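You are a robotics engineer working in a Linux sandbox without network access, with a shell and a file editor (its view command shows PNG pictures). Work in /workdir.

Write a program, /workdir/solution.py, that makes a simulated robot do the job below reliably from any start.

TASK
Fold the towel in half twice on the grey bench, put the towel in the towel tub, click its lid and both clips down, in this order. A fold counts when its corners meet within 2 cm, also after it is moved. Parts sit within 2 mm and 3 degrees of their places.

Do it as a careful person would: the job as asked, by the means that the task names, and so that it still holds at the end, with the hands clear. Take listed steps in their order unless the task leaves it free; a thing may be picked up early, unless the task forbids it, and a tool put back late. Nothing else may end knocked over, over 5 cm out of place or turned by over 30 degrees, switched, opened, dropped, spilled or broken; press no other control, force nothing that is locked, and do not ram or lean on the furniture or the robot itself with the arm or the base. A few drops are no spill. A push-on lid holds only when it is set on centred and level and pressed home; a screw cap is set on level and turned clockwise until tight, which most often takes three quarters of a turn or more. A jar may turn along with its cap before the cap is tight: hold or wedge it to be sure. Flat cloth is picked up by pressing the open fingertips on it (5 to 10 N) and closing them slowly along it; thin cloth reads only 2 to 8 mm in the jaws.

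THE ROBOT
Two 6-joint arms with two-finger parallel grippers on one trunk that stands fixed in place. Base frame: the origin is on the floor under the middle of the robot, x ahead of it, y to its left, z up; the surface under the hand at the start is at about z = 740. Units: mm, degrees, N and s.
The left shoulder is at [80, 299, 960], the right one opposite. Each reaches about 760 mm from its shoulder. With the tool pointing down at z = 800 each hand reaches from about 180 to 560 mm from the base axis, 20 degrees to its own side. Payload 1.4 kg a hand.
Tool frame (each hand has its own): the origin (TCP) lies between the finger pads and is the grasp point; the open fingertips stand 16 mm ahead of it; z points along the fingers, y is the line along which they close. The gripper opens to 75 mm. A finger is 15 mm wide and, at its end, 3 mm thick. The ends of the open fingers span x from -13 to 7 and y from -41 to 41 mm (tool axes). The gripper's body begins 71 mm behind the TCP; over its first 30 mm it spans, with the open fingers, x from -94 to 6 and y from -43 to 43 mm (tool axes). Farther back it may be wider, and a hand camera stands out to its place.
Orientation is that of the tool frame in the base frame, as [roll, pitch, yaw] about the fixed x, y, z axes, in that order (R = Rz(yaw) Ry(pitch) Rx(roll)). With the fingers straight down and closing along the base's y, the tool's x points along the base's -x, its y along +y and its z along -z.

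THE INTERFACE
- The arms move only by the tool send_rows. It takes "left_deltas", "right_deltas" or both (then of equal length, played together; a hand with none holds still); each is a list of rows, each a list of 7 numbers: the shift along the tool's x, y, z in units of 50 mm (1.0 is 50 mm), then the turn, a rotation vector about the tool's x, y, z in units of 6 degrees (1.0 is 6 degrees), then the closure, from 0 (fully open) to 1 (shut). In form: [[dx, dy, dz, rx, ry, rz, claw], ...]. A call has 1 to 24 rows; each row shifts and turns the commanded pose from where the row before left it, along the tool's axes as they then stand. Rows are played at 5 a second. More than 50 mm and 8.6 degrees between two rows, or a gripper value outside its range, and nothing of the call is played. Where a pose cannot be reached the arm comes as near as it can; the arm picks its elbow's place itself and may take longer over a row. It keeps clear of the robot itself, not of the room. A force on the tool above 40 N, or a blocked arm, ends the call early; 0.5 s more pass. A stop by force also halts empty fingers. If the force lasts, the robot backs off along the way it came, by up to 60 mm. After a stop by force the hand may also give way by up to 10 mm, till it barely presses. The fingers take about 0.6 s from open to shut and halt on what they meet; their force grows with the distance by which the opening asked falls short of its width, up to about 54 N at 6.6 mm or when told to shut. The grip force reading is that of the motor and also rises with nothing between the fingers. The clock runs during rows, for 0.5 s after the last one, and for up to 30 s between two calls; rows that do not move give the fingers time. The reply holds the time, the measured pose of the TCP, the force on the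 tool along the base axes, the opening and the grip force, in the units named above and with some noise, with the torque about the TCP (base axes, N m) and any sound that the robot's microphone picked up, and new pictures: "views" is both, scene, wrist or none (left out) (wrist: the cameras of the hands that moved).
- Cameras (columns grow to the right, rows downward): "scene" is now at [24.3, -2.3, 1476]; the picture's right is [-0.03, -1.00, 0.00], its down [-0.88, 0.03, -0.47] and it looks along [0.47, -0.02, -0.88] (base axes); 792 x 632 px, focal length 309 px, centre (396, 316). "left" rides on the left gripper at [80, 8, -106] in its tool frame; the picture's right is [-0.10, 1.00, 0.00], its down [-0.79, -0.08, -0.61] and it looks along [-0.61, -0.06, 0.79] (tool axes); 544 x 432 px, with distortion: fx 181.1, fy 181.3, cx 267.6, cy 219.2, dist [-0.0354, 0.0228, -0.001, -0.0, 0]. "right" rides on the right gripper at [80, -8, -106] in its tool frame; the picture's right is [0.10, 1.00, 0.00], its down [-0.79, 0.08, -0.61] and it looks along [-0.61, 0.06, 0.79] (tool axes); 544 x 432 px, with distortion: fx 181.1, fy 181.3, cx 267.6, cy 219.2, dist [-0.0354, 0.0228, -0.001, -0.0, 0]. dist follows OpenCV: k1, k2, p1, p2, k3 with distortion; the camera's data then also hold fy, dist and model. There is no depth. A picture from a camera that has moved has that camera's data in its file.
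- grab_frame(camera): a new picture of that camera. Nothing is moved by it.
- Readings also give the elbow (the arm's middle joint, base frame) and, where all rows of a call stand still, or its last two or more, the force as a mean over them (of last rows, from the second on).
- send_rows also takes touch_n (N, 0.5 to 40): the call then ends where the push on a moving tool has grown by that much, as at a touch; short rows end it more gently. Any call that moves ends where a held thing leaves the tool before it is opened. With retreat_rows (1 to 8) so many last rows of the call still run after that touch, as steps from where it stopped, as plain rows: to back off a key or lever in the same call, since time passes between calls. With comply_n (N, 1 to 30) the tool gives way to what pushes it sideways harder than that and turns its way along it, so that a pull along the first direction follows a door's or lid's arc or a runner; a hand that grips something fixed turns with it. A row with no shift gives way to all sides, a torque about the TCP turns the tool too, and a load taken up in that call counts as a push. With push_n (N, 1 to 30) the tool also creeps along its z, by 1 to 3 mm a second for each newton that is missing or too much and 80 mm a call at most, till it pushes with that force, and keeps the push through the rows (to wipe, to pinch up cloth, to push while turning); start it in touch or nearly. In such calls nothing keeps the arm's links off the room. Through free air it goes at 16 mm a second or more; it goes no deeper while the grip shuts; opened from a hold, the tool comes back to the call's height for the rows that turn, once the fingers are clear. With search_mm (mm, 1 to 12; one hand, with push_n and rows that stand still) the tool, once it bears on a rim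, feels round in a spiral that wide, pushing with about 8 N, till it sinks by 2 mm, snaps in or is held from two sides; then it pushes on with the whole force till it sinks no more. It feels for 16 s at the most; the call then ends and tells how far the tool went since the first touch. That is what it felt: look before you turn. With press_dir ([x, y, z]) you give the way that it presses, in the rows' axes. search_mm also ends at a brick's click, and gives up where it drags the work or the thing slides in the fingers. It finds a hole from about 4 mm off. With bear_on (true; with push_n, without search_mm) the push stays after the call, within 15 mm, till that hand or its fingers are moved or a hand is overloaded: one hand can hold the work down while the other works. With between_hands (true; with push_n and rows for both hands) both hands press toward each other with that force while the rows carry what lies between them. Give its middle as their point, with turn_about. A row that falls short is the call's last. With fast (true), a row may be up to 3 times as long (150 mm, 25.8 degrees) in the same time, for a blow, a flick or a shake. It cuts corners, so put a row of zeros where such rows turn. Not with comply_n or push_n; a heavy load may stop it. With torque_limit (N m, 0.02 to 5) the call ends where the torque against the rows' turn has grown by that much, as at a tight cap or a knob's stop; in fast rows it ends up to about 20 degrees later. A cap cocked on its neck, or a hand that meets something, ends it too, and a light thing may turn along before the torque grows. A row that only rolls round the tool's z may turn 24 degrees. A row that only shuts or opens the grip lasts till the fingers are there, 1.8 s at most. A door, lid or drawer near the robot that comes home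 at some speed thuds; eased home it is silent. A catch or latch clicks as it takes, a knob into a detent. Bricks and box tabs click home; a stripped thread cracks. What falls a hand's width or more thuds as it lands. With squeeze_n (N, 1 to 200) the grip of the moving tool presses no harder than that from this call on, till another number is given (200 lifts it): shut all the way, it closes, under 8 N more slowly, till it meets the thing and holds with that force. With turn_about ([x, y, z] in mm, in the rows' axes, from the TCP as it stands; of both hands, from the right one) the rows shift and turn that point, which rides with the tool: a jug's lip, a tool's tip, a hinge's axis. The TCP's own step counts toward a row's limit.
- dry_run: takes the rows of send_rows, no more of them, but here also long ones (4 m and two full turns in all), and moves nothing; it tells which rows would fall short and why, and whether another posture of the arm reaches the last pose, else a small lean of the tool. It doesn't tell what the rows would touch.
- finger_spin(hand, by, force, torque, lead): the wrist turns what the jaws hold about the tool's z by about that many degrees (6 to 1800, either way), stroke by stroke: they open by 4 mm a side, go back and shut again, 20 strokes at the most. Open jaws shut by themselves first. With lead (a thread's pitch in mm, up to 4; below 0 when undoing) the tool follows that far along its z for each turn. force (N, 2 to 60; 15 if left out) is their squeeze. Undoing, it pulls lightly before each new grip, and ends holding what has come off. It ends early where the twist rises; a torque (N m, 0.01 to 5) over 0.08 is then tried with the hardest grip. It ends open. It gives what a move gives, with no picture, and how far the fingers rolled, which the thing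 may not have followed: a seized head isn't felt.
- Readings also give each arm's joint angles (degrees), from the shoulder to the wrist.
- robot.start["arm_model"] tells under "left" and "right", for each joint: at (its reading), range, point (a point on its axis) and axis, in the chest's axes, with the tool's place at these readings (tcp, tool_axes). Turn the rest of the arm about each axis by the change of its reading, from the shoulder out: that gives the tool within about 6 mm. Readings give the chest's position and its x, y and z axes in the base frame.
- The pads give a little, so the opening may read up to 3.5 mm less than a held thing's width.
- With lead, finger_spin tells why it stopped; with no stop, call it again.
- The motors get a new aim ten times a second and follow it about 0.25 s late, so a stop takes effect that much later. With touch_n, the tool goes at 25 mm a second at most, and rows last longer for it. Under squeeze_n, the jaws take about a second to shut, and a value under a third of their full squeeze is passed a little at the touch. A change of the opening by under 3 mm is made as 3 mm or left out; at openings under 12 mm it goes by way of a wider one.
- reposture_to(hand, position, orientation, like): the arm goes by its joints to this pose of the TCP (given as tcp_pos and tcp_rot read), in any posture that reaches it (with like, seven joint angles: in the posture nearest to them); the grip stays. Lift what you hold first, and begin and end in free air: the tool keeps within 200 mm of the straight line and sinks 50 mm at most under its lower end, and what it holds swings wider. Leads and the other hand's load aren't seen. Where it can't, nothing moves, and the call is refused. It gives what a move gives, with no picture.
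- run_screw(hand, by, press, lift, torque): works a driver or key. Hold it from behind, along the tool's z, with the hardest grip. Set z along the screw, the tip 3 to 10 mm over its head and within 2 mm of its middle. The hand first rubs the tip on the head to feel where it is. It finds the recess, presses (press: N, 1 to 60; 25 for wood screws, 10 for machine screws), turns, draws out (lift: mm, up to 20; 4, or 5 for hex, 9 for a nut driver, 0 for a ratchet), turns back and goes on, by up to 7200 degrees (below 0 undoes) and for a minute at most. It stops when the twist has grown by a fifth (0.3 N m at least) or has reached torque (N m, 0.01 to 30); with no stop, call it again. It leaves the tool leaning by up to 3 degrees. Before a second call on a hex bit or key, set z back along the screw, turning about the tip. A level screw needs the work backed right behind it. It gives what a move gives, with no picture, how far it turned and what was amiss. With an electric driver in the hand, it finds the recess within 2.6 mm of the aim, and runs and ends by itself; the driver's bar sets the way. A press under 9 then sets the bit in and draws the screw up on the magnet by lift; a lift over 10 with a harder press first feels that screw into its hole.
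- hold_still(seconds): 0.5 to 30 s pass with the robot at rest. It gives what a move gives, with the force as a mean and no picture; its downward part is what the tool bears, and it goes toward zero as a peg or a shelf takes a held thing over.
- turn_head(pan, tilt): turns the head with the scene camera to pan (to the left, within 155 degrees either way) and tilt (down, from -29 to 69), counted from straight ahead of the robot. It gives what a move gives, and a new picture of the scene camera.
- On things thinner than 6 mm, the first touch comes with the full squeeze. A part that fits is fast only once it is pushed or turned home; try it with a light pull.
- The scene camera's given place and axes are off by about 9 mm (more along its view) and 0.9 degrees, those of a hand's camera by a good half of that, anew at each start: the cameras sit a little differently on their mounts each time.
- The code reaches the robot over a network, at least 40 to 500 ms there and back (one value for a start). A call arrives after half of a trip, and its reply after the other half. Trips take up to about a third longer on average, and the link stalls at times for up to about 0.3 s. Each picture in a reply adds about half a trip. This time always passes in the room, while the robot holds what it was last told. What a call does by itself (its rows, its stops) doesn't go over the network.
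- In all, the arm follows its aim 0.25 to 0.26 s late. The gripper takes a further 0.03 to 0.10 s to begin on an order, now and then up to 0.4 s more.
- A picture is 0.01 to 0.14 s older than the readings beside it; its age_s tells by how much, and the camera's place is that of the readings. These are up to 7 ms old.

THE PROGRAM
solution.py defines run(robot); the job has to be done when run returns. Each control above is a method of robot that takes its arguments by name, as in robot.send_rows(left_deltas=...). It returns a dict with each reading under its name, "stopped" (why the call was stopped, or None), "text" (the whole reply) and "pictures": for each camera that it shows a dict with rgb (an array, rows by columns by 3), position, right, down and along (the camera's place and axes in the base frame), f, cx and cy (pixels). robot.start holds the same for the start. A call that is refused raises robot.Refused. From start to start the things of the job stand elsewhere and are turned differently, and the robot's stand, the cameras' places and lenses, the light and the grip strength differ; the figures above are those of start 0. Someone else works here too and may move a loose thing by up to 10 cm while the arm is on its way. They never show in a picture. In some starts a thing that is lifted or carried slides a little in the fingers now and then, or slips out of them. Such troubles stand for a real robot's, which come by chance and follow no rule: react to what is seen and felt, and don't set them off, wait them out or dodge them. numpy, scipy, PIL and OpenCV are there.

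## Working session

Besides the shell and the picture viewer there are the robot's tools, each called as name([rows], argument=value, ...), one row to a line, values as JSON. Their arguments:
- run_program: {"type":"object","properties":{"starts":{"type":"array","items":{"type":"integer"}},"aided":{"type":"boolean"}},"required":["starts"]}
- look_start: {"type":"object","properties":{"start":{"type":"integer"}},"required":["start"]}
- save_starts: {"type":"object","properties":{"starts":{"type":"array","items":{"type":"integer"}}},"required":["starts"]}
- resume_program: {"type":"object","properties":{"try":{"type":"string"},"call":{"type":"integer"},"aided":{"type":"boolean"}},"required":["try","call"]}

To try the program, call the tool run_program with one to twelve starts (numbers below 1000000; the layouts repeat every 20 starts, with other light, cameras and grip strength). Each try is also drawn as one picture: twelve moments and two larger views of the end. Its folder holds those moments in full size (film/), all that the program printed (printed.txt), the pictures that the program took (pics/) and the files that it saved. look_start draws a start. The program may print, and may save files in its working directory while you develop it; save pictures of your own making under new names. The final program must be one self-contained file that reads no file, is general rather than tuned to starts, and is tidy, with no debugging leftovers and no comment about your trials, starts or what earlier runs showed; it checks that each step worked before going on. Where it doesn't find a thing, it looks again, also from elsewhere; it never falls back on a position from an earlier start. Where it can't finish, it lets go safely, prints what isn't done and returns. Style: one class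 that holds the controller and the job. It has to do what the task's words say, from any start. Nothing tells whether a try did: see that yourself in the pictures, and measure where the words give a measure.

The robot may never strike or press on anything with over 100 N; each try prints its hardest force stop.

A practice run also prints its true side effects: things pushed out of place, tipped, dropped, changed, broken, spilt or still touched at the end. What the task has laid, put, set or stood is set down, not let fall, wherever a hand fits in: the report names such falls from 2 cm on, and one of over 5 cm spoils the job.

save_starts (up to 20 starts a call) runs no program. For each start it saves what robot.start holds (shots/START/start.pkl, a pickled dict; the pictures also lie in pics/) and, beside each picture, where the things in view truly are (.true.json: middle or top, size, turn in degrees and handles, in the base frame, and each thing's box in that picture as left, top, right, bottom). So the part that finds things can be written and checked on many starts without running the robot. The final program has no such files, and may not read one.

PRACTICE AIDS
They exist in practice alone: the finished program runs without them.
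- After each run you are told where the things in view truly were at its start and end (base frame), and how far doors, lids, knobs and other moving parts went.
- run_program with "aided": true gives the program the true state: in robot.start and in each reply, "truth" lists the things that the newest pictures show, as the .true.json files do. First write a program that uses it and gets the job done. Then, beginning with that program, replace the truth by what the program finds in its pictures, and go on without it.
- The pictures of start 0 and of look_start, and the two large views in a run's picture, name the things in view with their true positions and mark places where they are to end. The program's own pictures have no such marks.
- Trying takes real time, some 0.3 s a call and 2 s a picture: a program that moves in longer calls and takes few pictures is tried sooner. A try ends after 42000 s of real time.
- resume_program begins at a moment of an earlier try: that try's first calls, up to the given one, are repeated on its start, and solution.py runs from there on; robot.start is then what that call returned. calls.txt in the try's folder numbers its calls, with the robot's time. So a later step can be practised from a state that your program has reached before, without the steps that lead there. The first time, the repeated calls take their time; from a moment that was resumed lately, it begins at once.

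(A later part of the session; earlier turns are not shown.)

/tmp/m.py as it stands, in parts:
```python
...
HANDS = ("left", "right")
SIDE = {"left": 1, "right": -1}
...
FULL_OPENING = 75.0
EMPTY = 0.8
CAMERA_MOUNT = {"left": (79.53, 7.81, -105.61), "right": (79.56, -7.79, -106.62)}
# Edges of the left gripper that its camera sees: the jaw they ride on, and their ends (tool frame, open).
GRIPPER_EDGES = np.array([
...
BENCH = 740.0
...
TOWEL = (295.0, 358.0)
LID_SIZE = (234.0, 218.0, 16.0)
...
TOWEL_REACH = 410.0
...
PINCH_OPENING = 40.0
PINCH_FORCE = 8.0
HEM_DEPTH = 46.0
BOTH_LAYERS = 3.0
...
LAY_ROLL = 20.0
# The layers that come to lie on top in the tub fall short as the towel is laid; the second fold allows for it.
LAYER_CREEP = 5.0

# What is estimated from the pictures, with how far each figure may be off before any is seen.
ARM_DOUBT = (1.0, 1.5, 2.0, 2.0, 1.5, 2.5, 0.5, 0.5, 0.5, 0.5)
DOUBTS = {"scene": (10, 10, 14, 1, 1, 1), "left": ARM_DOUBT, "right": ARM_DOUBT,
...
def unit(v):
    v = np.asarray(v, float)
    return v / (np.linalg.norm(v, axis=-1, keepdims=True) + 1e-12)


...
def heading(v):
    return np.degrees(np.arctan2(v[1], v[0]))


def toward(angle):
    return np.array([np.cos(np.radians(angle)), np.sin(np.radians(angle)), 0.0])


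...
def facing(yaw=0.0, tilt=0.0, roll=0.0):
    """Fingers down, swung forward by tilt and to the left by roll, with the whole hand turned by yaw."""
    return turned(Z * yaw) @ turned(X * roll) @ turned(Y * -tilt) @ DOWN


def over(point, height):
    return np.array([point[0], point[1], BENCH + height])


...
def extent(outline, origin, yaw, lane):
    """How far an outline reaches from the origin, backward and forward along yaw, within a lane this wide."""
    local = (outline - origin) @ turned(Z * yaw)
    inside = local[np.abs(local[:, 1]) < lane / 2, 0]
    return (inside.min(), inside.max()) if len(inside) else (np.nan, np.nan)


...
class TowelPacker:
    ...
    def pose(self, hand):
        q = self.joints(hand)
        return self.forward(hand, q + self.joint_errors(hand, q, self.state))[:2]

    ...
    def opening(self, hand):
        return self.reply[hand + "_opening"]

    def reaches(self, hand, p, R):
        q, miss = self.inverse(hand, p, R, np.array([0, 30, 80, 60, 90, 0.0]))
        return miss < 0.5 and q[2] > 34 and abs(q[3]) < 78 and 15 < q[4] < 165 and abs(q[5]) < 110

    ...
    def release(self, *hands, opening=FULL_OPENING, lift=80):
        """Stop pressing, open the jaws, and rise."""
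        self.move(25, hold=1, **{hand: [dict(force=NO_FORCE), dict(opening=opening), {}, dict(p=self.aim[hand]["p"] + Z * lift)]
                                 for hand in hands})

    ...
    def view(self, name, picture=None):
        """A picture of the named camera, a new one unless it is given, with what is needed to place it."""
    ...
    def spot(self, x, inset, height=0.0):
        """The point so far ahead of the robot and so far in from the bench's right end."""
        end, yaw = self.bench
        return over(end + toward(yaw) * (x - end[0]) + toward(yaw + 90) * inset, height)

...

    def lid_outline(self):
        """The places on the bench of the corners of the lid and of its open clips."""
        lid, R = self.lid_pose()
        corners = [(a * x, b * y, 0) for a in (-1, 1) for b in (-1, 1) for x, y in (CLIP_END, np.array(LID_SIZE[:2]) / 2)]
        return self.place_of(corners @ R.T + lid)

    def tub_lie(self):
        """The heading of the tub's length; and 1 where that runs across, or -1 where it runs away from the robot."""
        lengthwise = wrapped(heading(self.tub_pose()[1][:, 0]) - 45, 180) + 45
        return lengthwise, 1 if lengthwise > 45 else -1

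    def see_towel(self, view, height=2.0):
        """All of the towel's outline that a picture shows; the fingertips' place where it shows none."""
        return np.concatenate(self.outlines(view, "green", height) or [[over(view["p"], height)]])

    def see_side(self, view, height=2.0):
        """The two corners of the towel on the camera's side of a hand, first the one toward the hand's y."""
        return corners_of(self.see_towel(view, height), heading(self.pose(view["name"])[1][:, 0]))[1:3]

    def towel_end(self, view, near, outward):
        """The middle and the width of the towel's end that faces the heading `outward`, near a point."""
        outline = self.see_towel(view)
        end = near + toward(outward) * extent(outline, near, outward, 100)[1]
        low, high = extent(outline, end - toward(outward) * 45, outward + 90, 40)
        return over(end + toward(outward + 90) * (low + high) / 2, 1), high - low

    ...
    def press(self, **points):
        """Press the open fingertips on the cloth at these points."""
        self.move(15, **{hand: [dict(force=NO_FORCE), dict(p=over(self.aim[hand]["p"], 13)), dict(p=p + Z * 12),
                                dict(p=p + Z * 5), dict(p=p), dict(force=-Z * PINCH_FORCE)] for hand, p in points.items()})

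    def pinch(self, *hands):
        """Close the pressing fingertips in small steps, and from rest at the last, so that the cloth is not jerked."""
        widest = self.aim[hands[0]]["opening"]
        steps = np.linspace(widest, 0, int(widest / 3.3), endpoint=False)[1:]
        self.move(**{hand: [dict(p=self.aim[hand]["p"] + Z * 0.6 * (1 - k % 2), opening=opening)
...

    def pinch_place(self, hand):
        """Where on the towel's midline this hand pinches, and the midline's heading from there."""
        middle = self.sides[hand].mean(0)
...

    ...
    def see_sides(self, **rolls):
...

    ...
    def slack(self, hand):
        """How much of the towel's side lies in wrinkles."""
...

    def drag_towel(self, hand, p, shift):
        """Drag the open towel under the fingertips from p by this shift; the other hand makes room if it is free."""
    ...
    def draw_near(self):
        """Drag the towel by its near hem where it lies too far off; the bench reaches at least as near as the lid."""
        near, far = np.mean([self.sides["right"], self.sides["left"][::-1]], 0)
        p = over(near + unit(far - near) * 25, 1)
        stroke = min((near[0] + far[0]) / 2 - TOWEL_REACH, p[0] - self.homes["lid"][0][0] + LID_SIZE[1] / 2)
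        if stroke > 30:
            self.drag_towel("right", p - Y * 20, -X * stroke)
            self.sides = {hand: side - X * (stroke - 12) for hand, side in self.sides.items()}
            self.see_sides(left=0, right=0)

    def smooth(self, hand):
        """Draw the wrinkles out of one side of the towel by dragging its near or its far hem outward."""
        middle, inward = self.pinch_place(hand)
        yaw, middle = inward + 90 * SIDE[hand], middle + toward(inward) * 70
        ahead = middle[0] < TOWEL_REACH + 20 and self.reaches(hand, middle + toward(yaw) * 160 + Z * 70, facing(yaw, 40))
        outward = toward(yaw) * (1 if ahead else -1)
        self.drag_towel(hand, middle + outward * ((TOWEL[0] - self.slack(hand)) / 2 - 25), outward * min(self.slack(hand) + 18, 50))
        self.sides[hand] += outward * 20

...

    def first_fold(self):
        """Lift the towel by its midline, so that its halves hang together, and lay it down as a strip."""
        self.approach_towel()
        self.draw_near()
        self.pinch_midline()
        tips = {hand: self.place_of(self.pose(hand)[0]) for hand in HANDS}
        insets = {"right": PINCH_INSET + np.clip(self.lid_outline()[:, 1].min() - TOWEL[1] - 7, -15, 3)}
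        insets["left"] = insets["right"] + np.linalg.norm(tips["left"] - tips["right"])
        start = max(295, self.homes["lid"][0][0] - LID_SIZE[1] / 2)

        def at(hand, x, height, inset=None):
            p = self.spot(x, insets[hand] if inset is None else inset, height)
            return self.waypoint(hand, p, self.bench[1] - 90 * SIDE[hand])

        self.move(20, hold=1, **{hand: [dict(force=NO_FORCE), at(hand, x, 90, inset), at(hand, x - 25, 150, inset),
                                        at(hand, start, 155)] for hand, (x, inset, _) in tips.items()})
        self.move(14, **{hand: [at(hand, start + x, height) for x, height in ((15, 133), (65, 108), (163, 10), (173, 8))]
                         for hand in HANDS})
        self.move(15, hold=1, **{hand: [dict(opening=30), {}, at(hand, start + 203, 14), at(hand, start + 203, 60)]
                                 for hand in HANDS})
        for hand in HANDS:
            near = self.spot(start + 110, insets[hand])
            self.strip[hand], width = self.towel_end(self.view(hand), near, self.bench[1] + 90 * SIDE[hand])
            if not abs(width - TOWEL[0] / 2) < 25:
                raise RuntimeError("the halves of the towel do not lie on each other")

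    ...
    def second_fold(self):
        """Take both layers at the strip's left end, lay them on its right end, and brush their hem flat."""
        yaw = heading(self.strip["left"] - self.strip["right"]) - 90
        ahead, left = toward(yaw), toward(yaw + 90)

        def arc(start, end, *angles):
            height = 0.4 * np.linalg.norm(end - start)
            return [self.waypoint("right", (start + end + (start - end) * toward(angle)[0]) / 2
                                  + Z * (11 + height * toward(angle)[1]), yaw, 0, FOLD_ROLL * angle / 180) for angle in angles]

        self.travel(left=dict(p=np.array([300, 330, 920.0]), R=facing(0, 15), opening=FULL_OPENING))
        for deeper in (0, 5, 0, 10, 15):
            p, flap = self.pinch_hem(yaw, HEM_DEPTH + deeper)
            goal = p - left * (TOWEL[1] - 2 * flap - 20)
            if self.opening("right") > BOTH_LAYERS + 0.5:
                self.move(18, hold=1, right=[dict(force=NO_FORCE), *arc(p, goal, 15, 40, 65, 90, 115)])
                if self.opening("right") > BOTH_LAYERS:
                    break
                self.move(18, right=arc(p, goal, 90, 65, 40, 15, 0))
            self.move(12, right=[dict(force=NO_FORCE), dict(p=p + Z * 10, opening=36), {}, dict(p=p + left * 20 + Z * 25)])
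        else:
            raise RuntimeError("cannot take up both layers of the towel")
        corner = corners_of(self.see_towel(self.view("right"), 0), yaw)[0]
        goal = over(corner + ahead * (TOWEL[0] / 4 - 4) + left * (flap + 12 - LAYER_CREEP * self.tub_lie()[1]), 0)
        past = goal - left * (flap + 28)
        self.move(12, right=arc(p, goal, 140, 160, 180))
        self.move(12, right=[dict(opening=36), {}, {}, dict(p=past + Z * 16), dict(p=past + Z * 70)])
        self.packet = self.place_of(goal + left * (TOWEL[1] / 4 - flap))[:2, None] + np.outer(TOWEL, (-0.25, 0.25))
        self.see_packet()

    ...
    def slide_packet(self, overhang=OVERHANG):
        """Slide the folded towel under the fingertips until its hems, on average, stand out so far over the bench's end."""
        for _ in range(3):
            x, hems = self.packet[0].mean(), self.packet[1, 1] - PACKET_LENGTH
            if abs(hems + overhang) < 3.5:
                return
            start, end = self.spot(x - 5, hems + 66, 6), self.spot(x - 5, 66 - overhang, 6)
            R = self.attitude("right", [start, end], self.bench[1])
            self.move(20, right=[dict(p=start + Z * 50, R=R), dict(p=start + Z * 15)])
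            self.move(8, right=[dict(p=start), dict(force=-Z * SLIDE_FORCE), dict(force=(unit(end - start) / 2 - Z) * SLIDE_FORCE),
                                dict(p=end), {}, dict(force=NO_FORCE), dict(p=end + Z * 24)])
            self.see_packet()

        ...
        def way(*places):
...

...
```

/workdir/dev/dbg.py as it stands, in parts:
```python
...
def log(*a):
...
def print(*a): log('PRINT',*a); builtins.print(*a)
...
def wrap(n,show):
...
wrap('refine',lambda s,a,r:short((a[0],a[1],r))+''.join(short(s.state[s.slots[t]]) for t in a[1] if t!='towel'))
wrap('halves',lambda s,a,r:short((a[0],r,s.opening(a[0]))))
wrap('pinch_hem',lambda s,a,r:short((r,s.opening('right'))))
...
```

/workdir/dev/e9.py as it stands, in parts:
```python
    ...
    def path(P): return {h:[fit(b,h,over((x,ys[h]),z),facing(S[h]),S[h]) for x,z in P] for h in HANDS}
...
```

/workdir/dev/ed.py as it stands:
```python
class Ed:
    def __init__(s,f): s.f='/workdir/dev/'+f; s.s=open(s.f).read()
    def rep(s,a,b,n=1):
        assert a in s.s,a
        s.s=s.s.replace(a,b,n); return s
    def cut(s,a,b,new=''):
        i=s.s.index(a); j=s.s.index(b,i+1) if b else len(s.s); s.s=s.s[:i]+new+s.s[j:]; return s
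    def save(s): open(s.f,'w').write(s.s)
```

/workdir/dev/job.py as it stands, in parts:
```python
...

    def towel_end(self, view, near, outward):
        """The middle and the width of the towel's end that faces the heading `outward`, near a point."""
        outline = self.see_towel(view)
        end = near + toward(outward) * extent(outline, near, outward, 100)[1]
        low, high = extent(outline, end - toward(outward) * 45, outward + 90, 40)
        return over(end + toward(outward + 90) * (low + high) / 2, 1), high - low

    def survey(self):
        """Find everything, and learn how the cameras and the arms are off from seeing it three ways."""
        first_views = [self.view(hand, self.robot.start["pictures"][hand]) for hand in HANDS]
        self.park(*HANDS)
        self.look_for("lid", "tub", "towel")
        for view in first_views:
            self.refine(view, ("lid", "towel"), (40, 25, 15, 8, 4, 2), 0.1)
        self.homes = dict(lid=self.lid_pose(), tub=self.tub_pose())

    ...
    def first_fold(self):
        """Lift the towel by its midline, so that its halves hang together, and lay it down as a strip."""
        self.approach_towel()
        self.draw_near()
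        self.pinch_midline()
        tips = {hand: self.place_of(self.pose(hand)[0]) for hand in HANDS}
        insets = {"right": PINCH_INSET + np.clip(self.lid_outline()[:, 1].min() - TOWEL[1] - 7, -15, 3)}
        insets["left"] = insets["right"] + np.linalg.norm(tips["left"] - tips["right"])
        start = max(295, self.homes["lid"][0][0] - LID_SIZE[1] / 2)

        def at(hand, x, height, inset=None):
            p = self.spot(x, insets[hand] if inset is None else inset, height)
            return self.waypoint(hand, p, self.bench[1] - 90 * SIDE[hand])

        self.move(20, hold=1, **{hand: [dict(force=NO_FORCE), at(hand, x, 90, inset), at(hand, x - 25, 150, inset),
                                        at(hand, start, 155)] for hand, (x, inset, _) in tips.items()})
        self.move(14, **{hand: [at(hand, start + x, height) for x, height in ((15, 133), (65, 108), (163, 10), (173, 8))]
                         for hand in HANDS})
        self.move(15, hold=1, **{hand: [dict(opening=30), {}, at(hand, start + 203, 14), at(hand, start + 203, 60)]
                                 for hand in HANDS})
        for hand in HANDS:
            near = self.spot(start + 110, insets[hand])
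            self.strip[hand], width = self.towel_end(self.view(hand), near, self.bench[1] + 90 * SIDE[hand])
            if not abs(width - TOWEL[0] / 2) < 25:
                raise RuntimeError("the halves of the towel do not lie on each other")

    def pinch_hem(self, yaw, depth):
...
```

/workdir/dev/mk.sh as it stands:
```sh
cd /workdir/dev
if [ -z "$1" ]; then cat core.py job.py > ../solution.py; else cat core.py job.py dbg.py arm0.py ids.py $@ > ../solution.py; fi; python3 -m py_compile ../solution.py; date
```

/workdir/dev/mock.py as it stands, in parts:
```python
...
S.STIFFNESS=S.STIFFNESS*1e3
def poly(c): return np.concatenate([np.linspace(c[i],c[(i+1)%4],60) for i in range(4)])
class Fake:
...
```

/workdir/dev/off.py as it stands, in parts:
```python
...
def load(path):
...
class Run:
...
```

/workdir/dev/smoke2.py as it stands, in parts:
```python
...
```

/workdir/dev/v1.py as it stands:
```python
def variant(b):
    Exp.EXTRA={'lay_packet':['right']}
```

```bash
cd /workdir/dev && for d in ../runs/01[689]_start*; do awk '/press/{exit} /see_side/{gsub(/[()]/,"");printf "%s ",$3} END{printf "| "}' $d/log.txt; done; echo; grep -h "drag_towel\|reach" ../runs/019_start31/log.txt | cut -c1-120 | sed -n 4,9p; grep -c "close_clip" ../runs/019*/log.txt | cut -d: -f2 | tr '\n' ' '; for d in ../runs/019*; do grep -A1 -m1 "lay_packet" $d/log.txt | tail -1 | cut -c19-32; done | tr '\n' ' '
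```

```text
| | | | | | | | | | | | 288 278 289 292 | 288 282 289 301 | 291 280 292 296 | 292 279 296 294 | 290 281 292 296 | 293 279 290 296 | 290 280 290 279 292 297 | 290 281 293 296 | 293 282 295 297 | 294 284 293 299 | 291 279 294 295 | 291 281 290 296 | 292 280 293 296 | 291 279 293 296 | 288 283 289 299 287 299 | 292 279 295 295 | 290 280 293 296 | 290 279 290 297 | 288 282 288 296 291 296 | 290 280 291 296 | 294 284 292 298 | 293 279 296 296 | 291 282 291 297 | 290 281 292 296 | 
#12 t31 r179 drag_towel  l(290 -94 68) e4 o75.0 r(396 -381 108) e3 o40.0 | 
   >> 13 ["left hand out of reach: row 12 (row 12: the arm would meet the robot's body; short by 3.0 mm and 0.0 degrees)
   >> 14 ["left hand out of reach: row 1 (row 1: the arm would meet the robot's body; short by 27.0 mm and 3.0 degrees)"
   >> 15 ["left hand out of reach: row 1 (row 1: the arm would meet the robot's body; short by 16.0 mm and 2.0 degrees)"
   >> 16 ["left hand out of reach: row 1 (row 1: the arm would meet the robot's body; short by 6.0 mm and 2.0 degrees)"]
#17 t38 r295 drag_towel  l(256 -84 15.7) e23 o75.0 | d 295 295 357 351 x463 c0(237 -338 743) c3(231 19.0 740) top 747
14 14 15 15 14 14 15 13 15 14 13 13 (tub) 0.81)(38 (tub) 0.62)(38 (tub) 0.49)(40 (tub) 0.79)(38 (tub) 0.69)(38 (tub) 0.67)(39 (tub) 0.71)(39 (tub) 0.61)(39 (tub) 0.62)(46 (tub) 0.64)(39 (tub) 0.65)(40 (tub) 0.55)(39 
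```

```bash
cd /workdir/dev && python3 - <<'E'
from ed import Ed
e=Ed('job.py')
e.cut('    def smooth(self, hand):','    def first_fold(self):','''    def can_drag(self, hand, p):
        """Whether the hand reaches this point on the bench, with the arm clear of the robot's trunk."""
        swing = heading(p - self.arms[hand]["points"][0])
        return p[0] > NEAREST - 5 and abs(swing) < 58 and self.reaches(hand, p + Z * 70, facing(0, 40))

    def smooth(self, side):
        """Draw the wrinkles out of one side of the towel by dragging its far or its near hem outward.

        Gives the hand that did it, which is that side's own where it can."""
        (middle, inward), slack = self.pinch_place(side), self.slack(side)
        ahead, middle = toward(inward + 90 * SIDE[side]), middle + toward(inward) * 70
        for hand in sorted(HANDS, key=lambda hand: hand != side):
            for outward in (ahead, -ahead) if middle[0] < TOWEL_REACH + 20 else (-ahead, ahead):
                p, shift = middle + outward * ((TOWEL[0] - slack) / 2 - 25), outward * min(slack + 18, 50)
                if self.can_drag(hand, p + shift):
                    if not self.aim[hand]["opening"]:
                        self.release(hand, opening=55, lift=50)
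                    self.drag_towel(hand, p, shift)
                    self.sides[side] += outward * 20
                    return hand
        raise RuntimeError(f"cannot reach the hems to smooth the towel's {side} side")

    def see_pinch(self, hand):
        """How far the towel's side reaches from the pressing fingertips, along and against the hand's y;
        and how deep a notch it has there."""
        (tip, R), view = self.pose(hand), self.view(hand)
        height = tip[2] - BENCH - 1
        corners = self.sides[hand] = self.see_side(view, height)
        along, outward, outline = unit(corners[0] - corners[1]), heading(R[:, 0]), self.see_towel(view, height)
        margin = np.fmin.reduce([extent(outline, tip + along * k, outward, 4)[1] for k in range(-20, 21, 2)])
        return *np.abs((corners - tip) @ along), (corners.mean(0) - tip) @ toward(outward) - margin

    def press_midline(self, *hands):
        """Press the fingertips on the towel's midline, and set them down anew where they are seen to be off it."""
        points = {hand: self.pinch_place(hand)[0] for hand in hands}
        for _ in range(3):
            if points:
                self.press(**points)
                seen = {hand: self.see_pinch(hand) for hand in points}
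                points = {hand: over(points[hand] + self.aim[hand]["R"][:, 1] * np.clip((a - b) / 2, -20, 20), 1)
                          for hand, (a, b, _) in seen.items() if abs(a - b) > 5 and abs(a + b - TOWEL[0]) < 35}

    def pinch_midline(self):
        """Pinch up the towel half way along its left and its right side, in pleats that run straight to the hem.

        A hand that leaves one half short has dragged it with the lower fingertip: it tries again, rolled the other way."""
        rolls = dict.fromkeys(HANDS, 0.0)
        for _ in range(8):
            for _ in range(3):
                side = max(rolls, key=self.slack)
                if self.slack(side) > 9:
                    rolls.setdefault(self.smooth(side), 0.0)
                    self.see_sides(**rolls)
            self.press_midline(*rolls)
            self.pinch(*rolls)
            for hand in list(rolls):
                a, b, notch = self.see_pinch(hand)
                roll = rolls.pop(hand)
                if self.opening(hand) < EMPTY or min(a, b) < (TOWEL[0] - PINCH_OPENING) / 2 - 6 or notch > 19:
                    rolls[hand] = roll / 2 - 1.5 * np.sign(a - b)
            if not rolls:
                return
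            self.release(*rolls, opening=55, lift=50)
            self.see_sides(**rolls)
        raise RuntimeError("cannot pinch up the middle of the towel")

''')
e.rep('start = max(295, ','start = max(NEAREST, ')
e.rep('p[0] - self.homes["lid"][0][0] + LID_SIZE[1] / 2)','p[0] - self.near_limit())')
e.rep('start = max(NEAREST, self.homes["lid"][0][0] - LID_SIZE[1] / 2)','start = self.near_limit()')
e.rep('"""Drag the towel by its near hem where it lies too far off; the bench reaches at least as near as the lid."""','"""Drag the towel by its near hem where it lies too far off."""')
e.rep('''    def lid_outline(self):''','''    def near_limit(self):
        """How near to the robot the fingertips may work; the bench reaches at least as near as the lid does."""
        return max(NEAREST, self.homes["lid"][0][0] - LID_SIZE[1] / 2)

    def lid_outline(self):''')
e.rep('for deeper in (0, 5, 0, 10, 15):','for deeper in (0, 3, -3, 6, 0):')
e.rep('ahead * (TOWEL[0] / 4 - 4) + left * (flap + 12 - LAYER_CREEP * self.tub_lie()[1])','ahead * (TOWEL[0] / 4 - 6) + left * (flap + 16)')
e.rep('''            start, end = self.spot(x - 5, hems + 66, 6), self.spot(x - 5, 66 - overhang, 6)
''','''            behind = max(overhang, -hems) + FULL_OPENING / 2 + 16
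            start, end = self.spot(x - 5, hems + behind, 6), self.spot(x - 5, behind - overhang + 3, 6)
''')
e.save()
c=Ed('core.py').rep('HEM_DEPTH = 46.0','HEM_DEPTH = 42.0').cut('# The layers that come to lie','\n# What is estimated').rep('EMPTY = 0.8\n','EMPTY = 0.8\nNEAREST = 295.0\n'); c.save()
Ed('dbg.py').rep("wrap('halves'","wrap('see_pinch'").save()
E
sed -n 44,64p core.py; cat > f4.py <<'E'
import sys,re,glob,os; sys.path.insert(0,'/workdir/dev')
from off import *
os.system('cat /workdir/dev/core.py /workdir/dev/job.py > /tmp/m.py'); S=load('/tmp/m.py'); globals().update({k:v for k,v in vars(S).items() if not k.startswith('__')})
for b in sys.argv[1:]:
  for d in sorted(glob.glob(f'/workdir/runs/{b}_start*'),key=lambda d:int(d.split('start')[1])):
    R=Run(S,d.split('/')[-1]); B=R.b; txt=open(d+'/log.txt').read(); s=d.split('start')[1]; out=[]
    i=int(re.findall(r'#(\d+) t\d+ r\d+ pinch ',txt)[0]); B.__dict__.update(pickle.loads(R.snaps[i]))
    for j in(i+1,i+2):
        v=R.view(j); B.view=lambda *a:v; out.append('%.0f'%B.see_pinch(v['name'])[2]); del B.view
    i=int(re.findall(r'#(\d+) t\d+ r\d+ first_fold',txt)[-1]); B.__dict__.update(pickle.loads(R.snaps[i]))
    for j in(i+1,i+2):
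        v=R.view(j); h=v['name']; tip=B.aim[h]['p']; o=B.see_towel(v); a=B.bench[1]+90*SIDE[h]; m,w=B.towel_end(v,over(tip-X*93,0),a)
        e=[extent(o,m+toward(a+90)*k,a,10)[1] for k in range(-50,51,10)]; out.append('%.0f'%np.ptp(e))
    print(s,*out,end=' | ')
E
python3 f4.py 018 019; python3 mock.py | cut -c1-150 | grep -v "^[0-9]* t[0-9]* home \[.*\] -*0 \['lay"
```

```text
TUB_RIM = (223.0, 207.0, 11.5)
TUB_WALL = 3.0
TUB_HEIGHT = 58.0

# How the towel is handled.
TOWEL_REACH = 410.0
PINCH_INSET = 39.0
PINCH_OPENING = 40.0
PINCH_FORCE = 8.0
HEM_DEPTH = 42.0
BOTH_LAYERS = 3.0
FOLD_ROLL = 30.0
SLIDE_FORCE = 4.0
PACKET_LENGTH = 175.0
OVERHANG = 17.0
FOUR_LAYERS = 3.85
PACKET_GRIP = 60.0
PACKET_SQUEEZE = 8
LAY_ROLL = 20.0

# What is estimated from the pictures, with how far each figure may be off before any is seen.
22 9 5 4 4 | 23 10 7 9 1 | 25 9 6 5 3 | 27 1 6 6 3 | 28 7 4 2 4 | 29 9 6 10 5 | 30 6 4 1 7 | 33 9 5 2 6 | 34 8 6 5 5 | Traceback (most recent call last):
  File "/workdir/dev/mock.py", line 69, in <module>
    try: b.run()
         ~~~~~^^
  File "/tmp/m.py", line 1204, in run
    step()
    ~~~~^^
  File "/tmp/m.py", line 839, in first_fold
    self.pinch_midline()
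    ~~~~~~~~~~~~~~~~~~^^
  File "/tmp/m.py", line 821, in pinch_midline
    self.see_sides(**rolls)
    ~~~~~~~~~~~~~~^^^^^^^^^
TypeError: keywords must be strings
Traceback (most recent call last):
  File "/workdir/dev/f4.py", line 10, in <module>
    i=int(re.findall(r'#(\d+) t\d+ r\d+ first_fold',txt)[-1]); B.__dict__.update(pickle.loads(R.snaps[i]))
          ~~~~~~~~~~~~~~~~~~~~~~~~~~~~~~~~~~~~~~~~~~~~~~^^^^
IndexError: list index out of range
```

```bash
cd /workdir/dev && sed -i 's/a=s.sides\[h\].copy(); super().smooth(h); \(.*\)$/a=s.sides[h].copy(); r=super().smooth(h); \1; return r/' mock.py && python3 f4.py 019; python3 mock.py | cut -c1-150 | grep -v "^[0-9]* t[0-9]* home \[.*\] -*0 \['lay"
```

```text
20 7 5 9 5 | 21 7 5 7 3 | 23 10 5 6 3 | 24 9 5 6 3 | 26 7 6 8 3 | 30 1 10 3 6 | 31 10 6 5 3 | 32 31 4 20 1 | 35 13 6 11 2 | 37 2 6 2 4 | 38 9 7 4 6 | 39 7 6 6 5 | 3 t289 home [-11.   0.] 0 ['second_fold: jump left [480.7 -40.2 887.8] [ -1.4 -16.5  30.1 -13.4   2.4   5.7]', 'lay_packet: T*[ 399. -138.] tilt 15/14
5 t242 home [-13.  -0.] 0 ['park: stand left [341.7 113.6 895.3]', 'lay_packet: T*[390. -30.] tilt 15/14', 'set_lid: lid [ -0.   0. -51.] -0']
15 t297 home [-11.   0.] -0 ['second_fold: jump left [503.6   5.7 887.8] [ -1.3 -16.7  30.6 -14.5   2.4   6.1]', 'lay_packet: T*[439. -97.] tilt 15/14
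Stopped: cannot pinch up the middle of the towel. Not done: fold the towel once, fold it again, put it in the tub, click the lid on, click both clips 
17 t125 home [0. 0.] 0 []
```

```bash
cd /workdir/dev && sed -i 's/c\[(i+1)%4\],60)/c[(i+1)%4],200)/' mock.py && python3 - <<'E'
from ed import Ed
e=Ed('job.py')
e.cut('    def towel_end(self','    def survey(self):','''    def towel_end(self, view, near, outward):
        """The middle of the once folded towel's end that faces the heading `outward`; it must be straight and half as wide."""
        outline = self.see_towel(view)
        end = near + toward(outward) * extent(outline, near, outward, 100)[1]
        low, high = extent(outline, end - toward(outward) * 45, outward + 90, 40)
        end = over(end + toward(outward + 90) * (low + high) / 2, 1)
        ragged = np.ptp([extent(outline, end + toward(outward + 90) * k, outward, 10)[1] for k in range(-50, 51, 10)])
        if not (abs(high - low - TOWEL[0] / 2) < 25 and ragged < 18):
            raise RuntimeError("the halves of the towel do not lie on each other")
        return end

''')
e.rep('''            self.strip[hand], width = self.towel_end(self.view(hand), near, self.bench[1] + 90 * SIDE[hand])
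            if not abs(width - TOWEL[0] / 2) < 25:
                raise RuntimeError("the halves of the towel do not lie on each other")
''','''            self.strip[hand] = self.towel_end(self.view(hand), near, self.bench[1] + 90 * SIDE[hand])
''')
e.save()
E
python3 mock.py 17 3 18| cut -c1-150; sh mk.sh v1.py && python3 smoke2.py
```

```text
17 t221 home [-13.   1.] -0 ['lay_packet: T*[ 380. -138.] tilt 15/14', 'set_lid: lid [ -0.   0. -51.] 0']
3 t236 home [-11.   0.] 0 ['second_fold: jump left [480.7 -40.2 887.8] [ -1.4 -16.5  30.1 -13.4   2.4   5.7]', 'lay_packet: T*[ 399. -138.] tilt 15/14
18 t240 home [-12.  -0.] 0 ['lay_packet: T*[400. -30.] tilt 15/14', 'set_lid: lid [ -0.   0. -51.] 0']
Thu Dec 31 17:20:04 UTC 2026
smoke ok up to call 9
```

```bash
cd /workdir/dev && ls && wc -l core.py job.py ../solution.py && cat mk.sh && cat v1.py
```

```text
a1.py
a10.py
a11.py
a2.py
a3.py
a4.py
a5.py
a6.py
a7.py
a8.py
a9.py
arm0.py
b1.py
b2.py
b3.py
b4.py
b5.py
base0.py
base1.py
c.py
cl.py
core.py
core_013.py
core_017.py
core_018.py
core_019.py
core_old.py
d1.py
d2.py
d3.py
dbg.py
e1.py
e2.py
e3.py
e4.py
e5.py
e6.py
e7.py
e8.py
e9.py
ed.py
exp.py
f1.py
f2.py
f3.py
f4.py
fake.py
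fb.py
grip.pkl
ids.py
job.py
job_013.py
job_017.py
job_018.py
job_019.py
kin.py
lid.py
mk.sh
mock.py
mont.py
mv.py
off.py
pl.sh
pm.py
poses.pkl
r1.py
sl.sh
sm.py
smoke.py
smoke2.py
tw.sh
v1.py
v2.py
v3.py
v4.py
vis.py
   566 core.py
   650 job.py
  1288 ../solution.py
  2504 total
cd /workdir/dev
if [ -z "$1" ]; then cat core.py job.py > ../solution.py; else cat core.py job.py dbg.py arm0.py ids.py $@ > ../solution.py; fi; python3 -m py_compile ../solution.py; date
def variant(b):
    Exp.EXTRA={'lay_packet':['right']}
```

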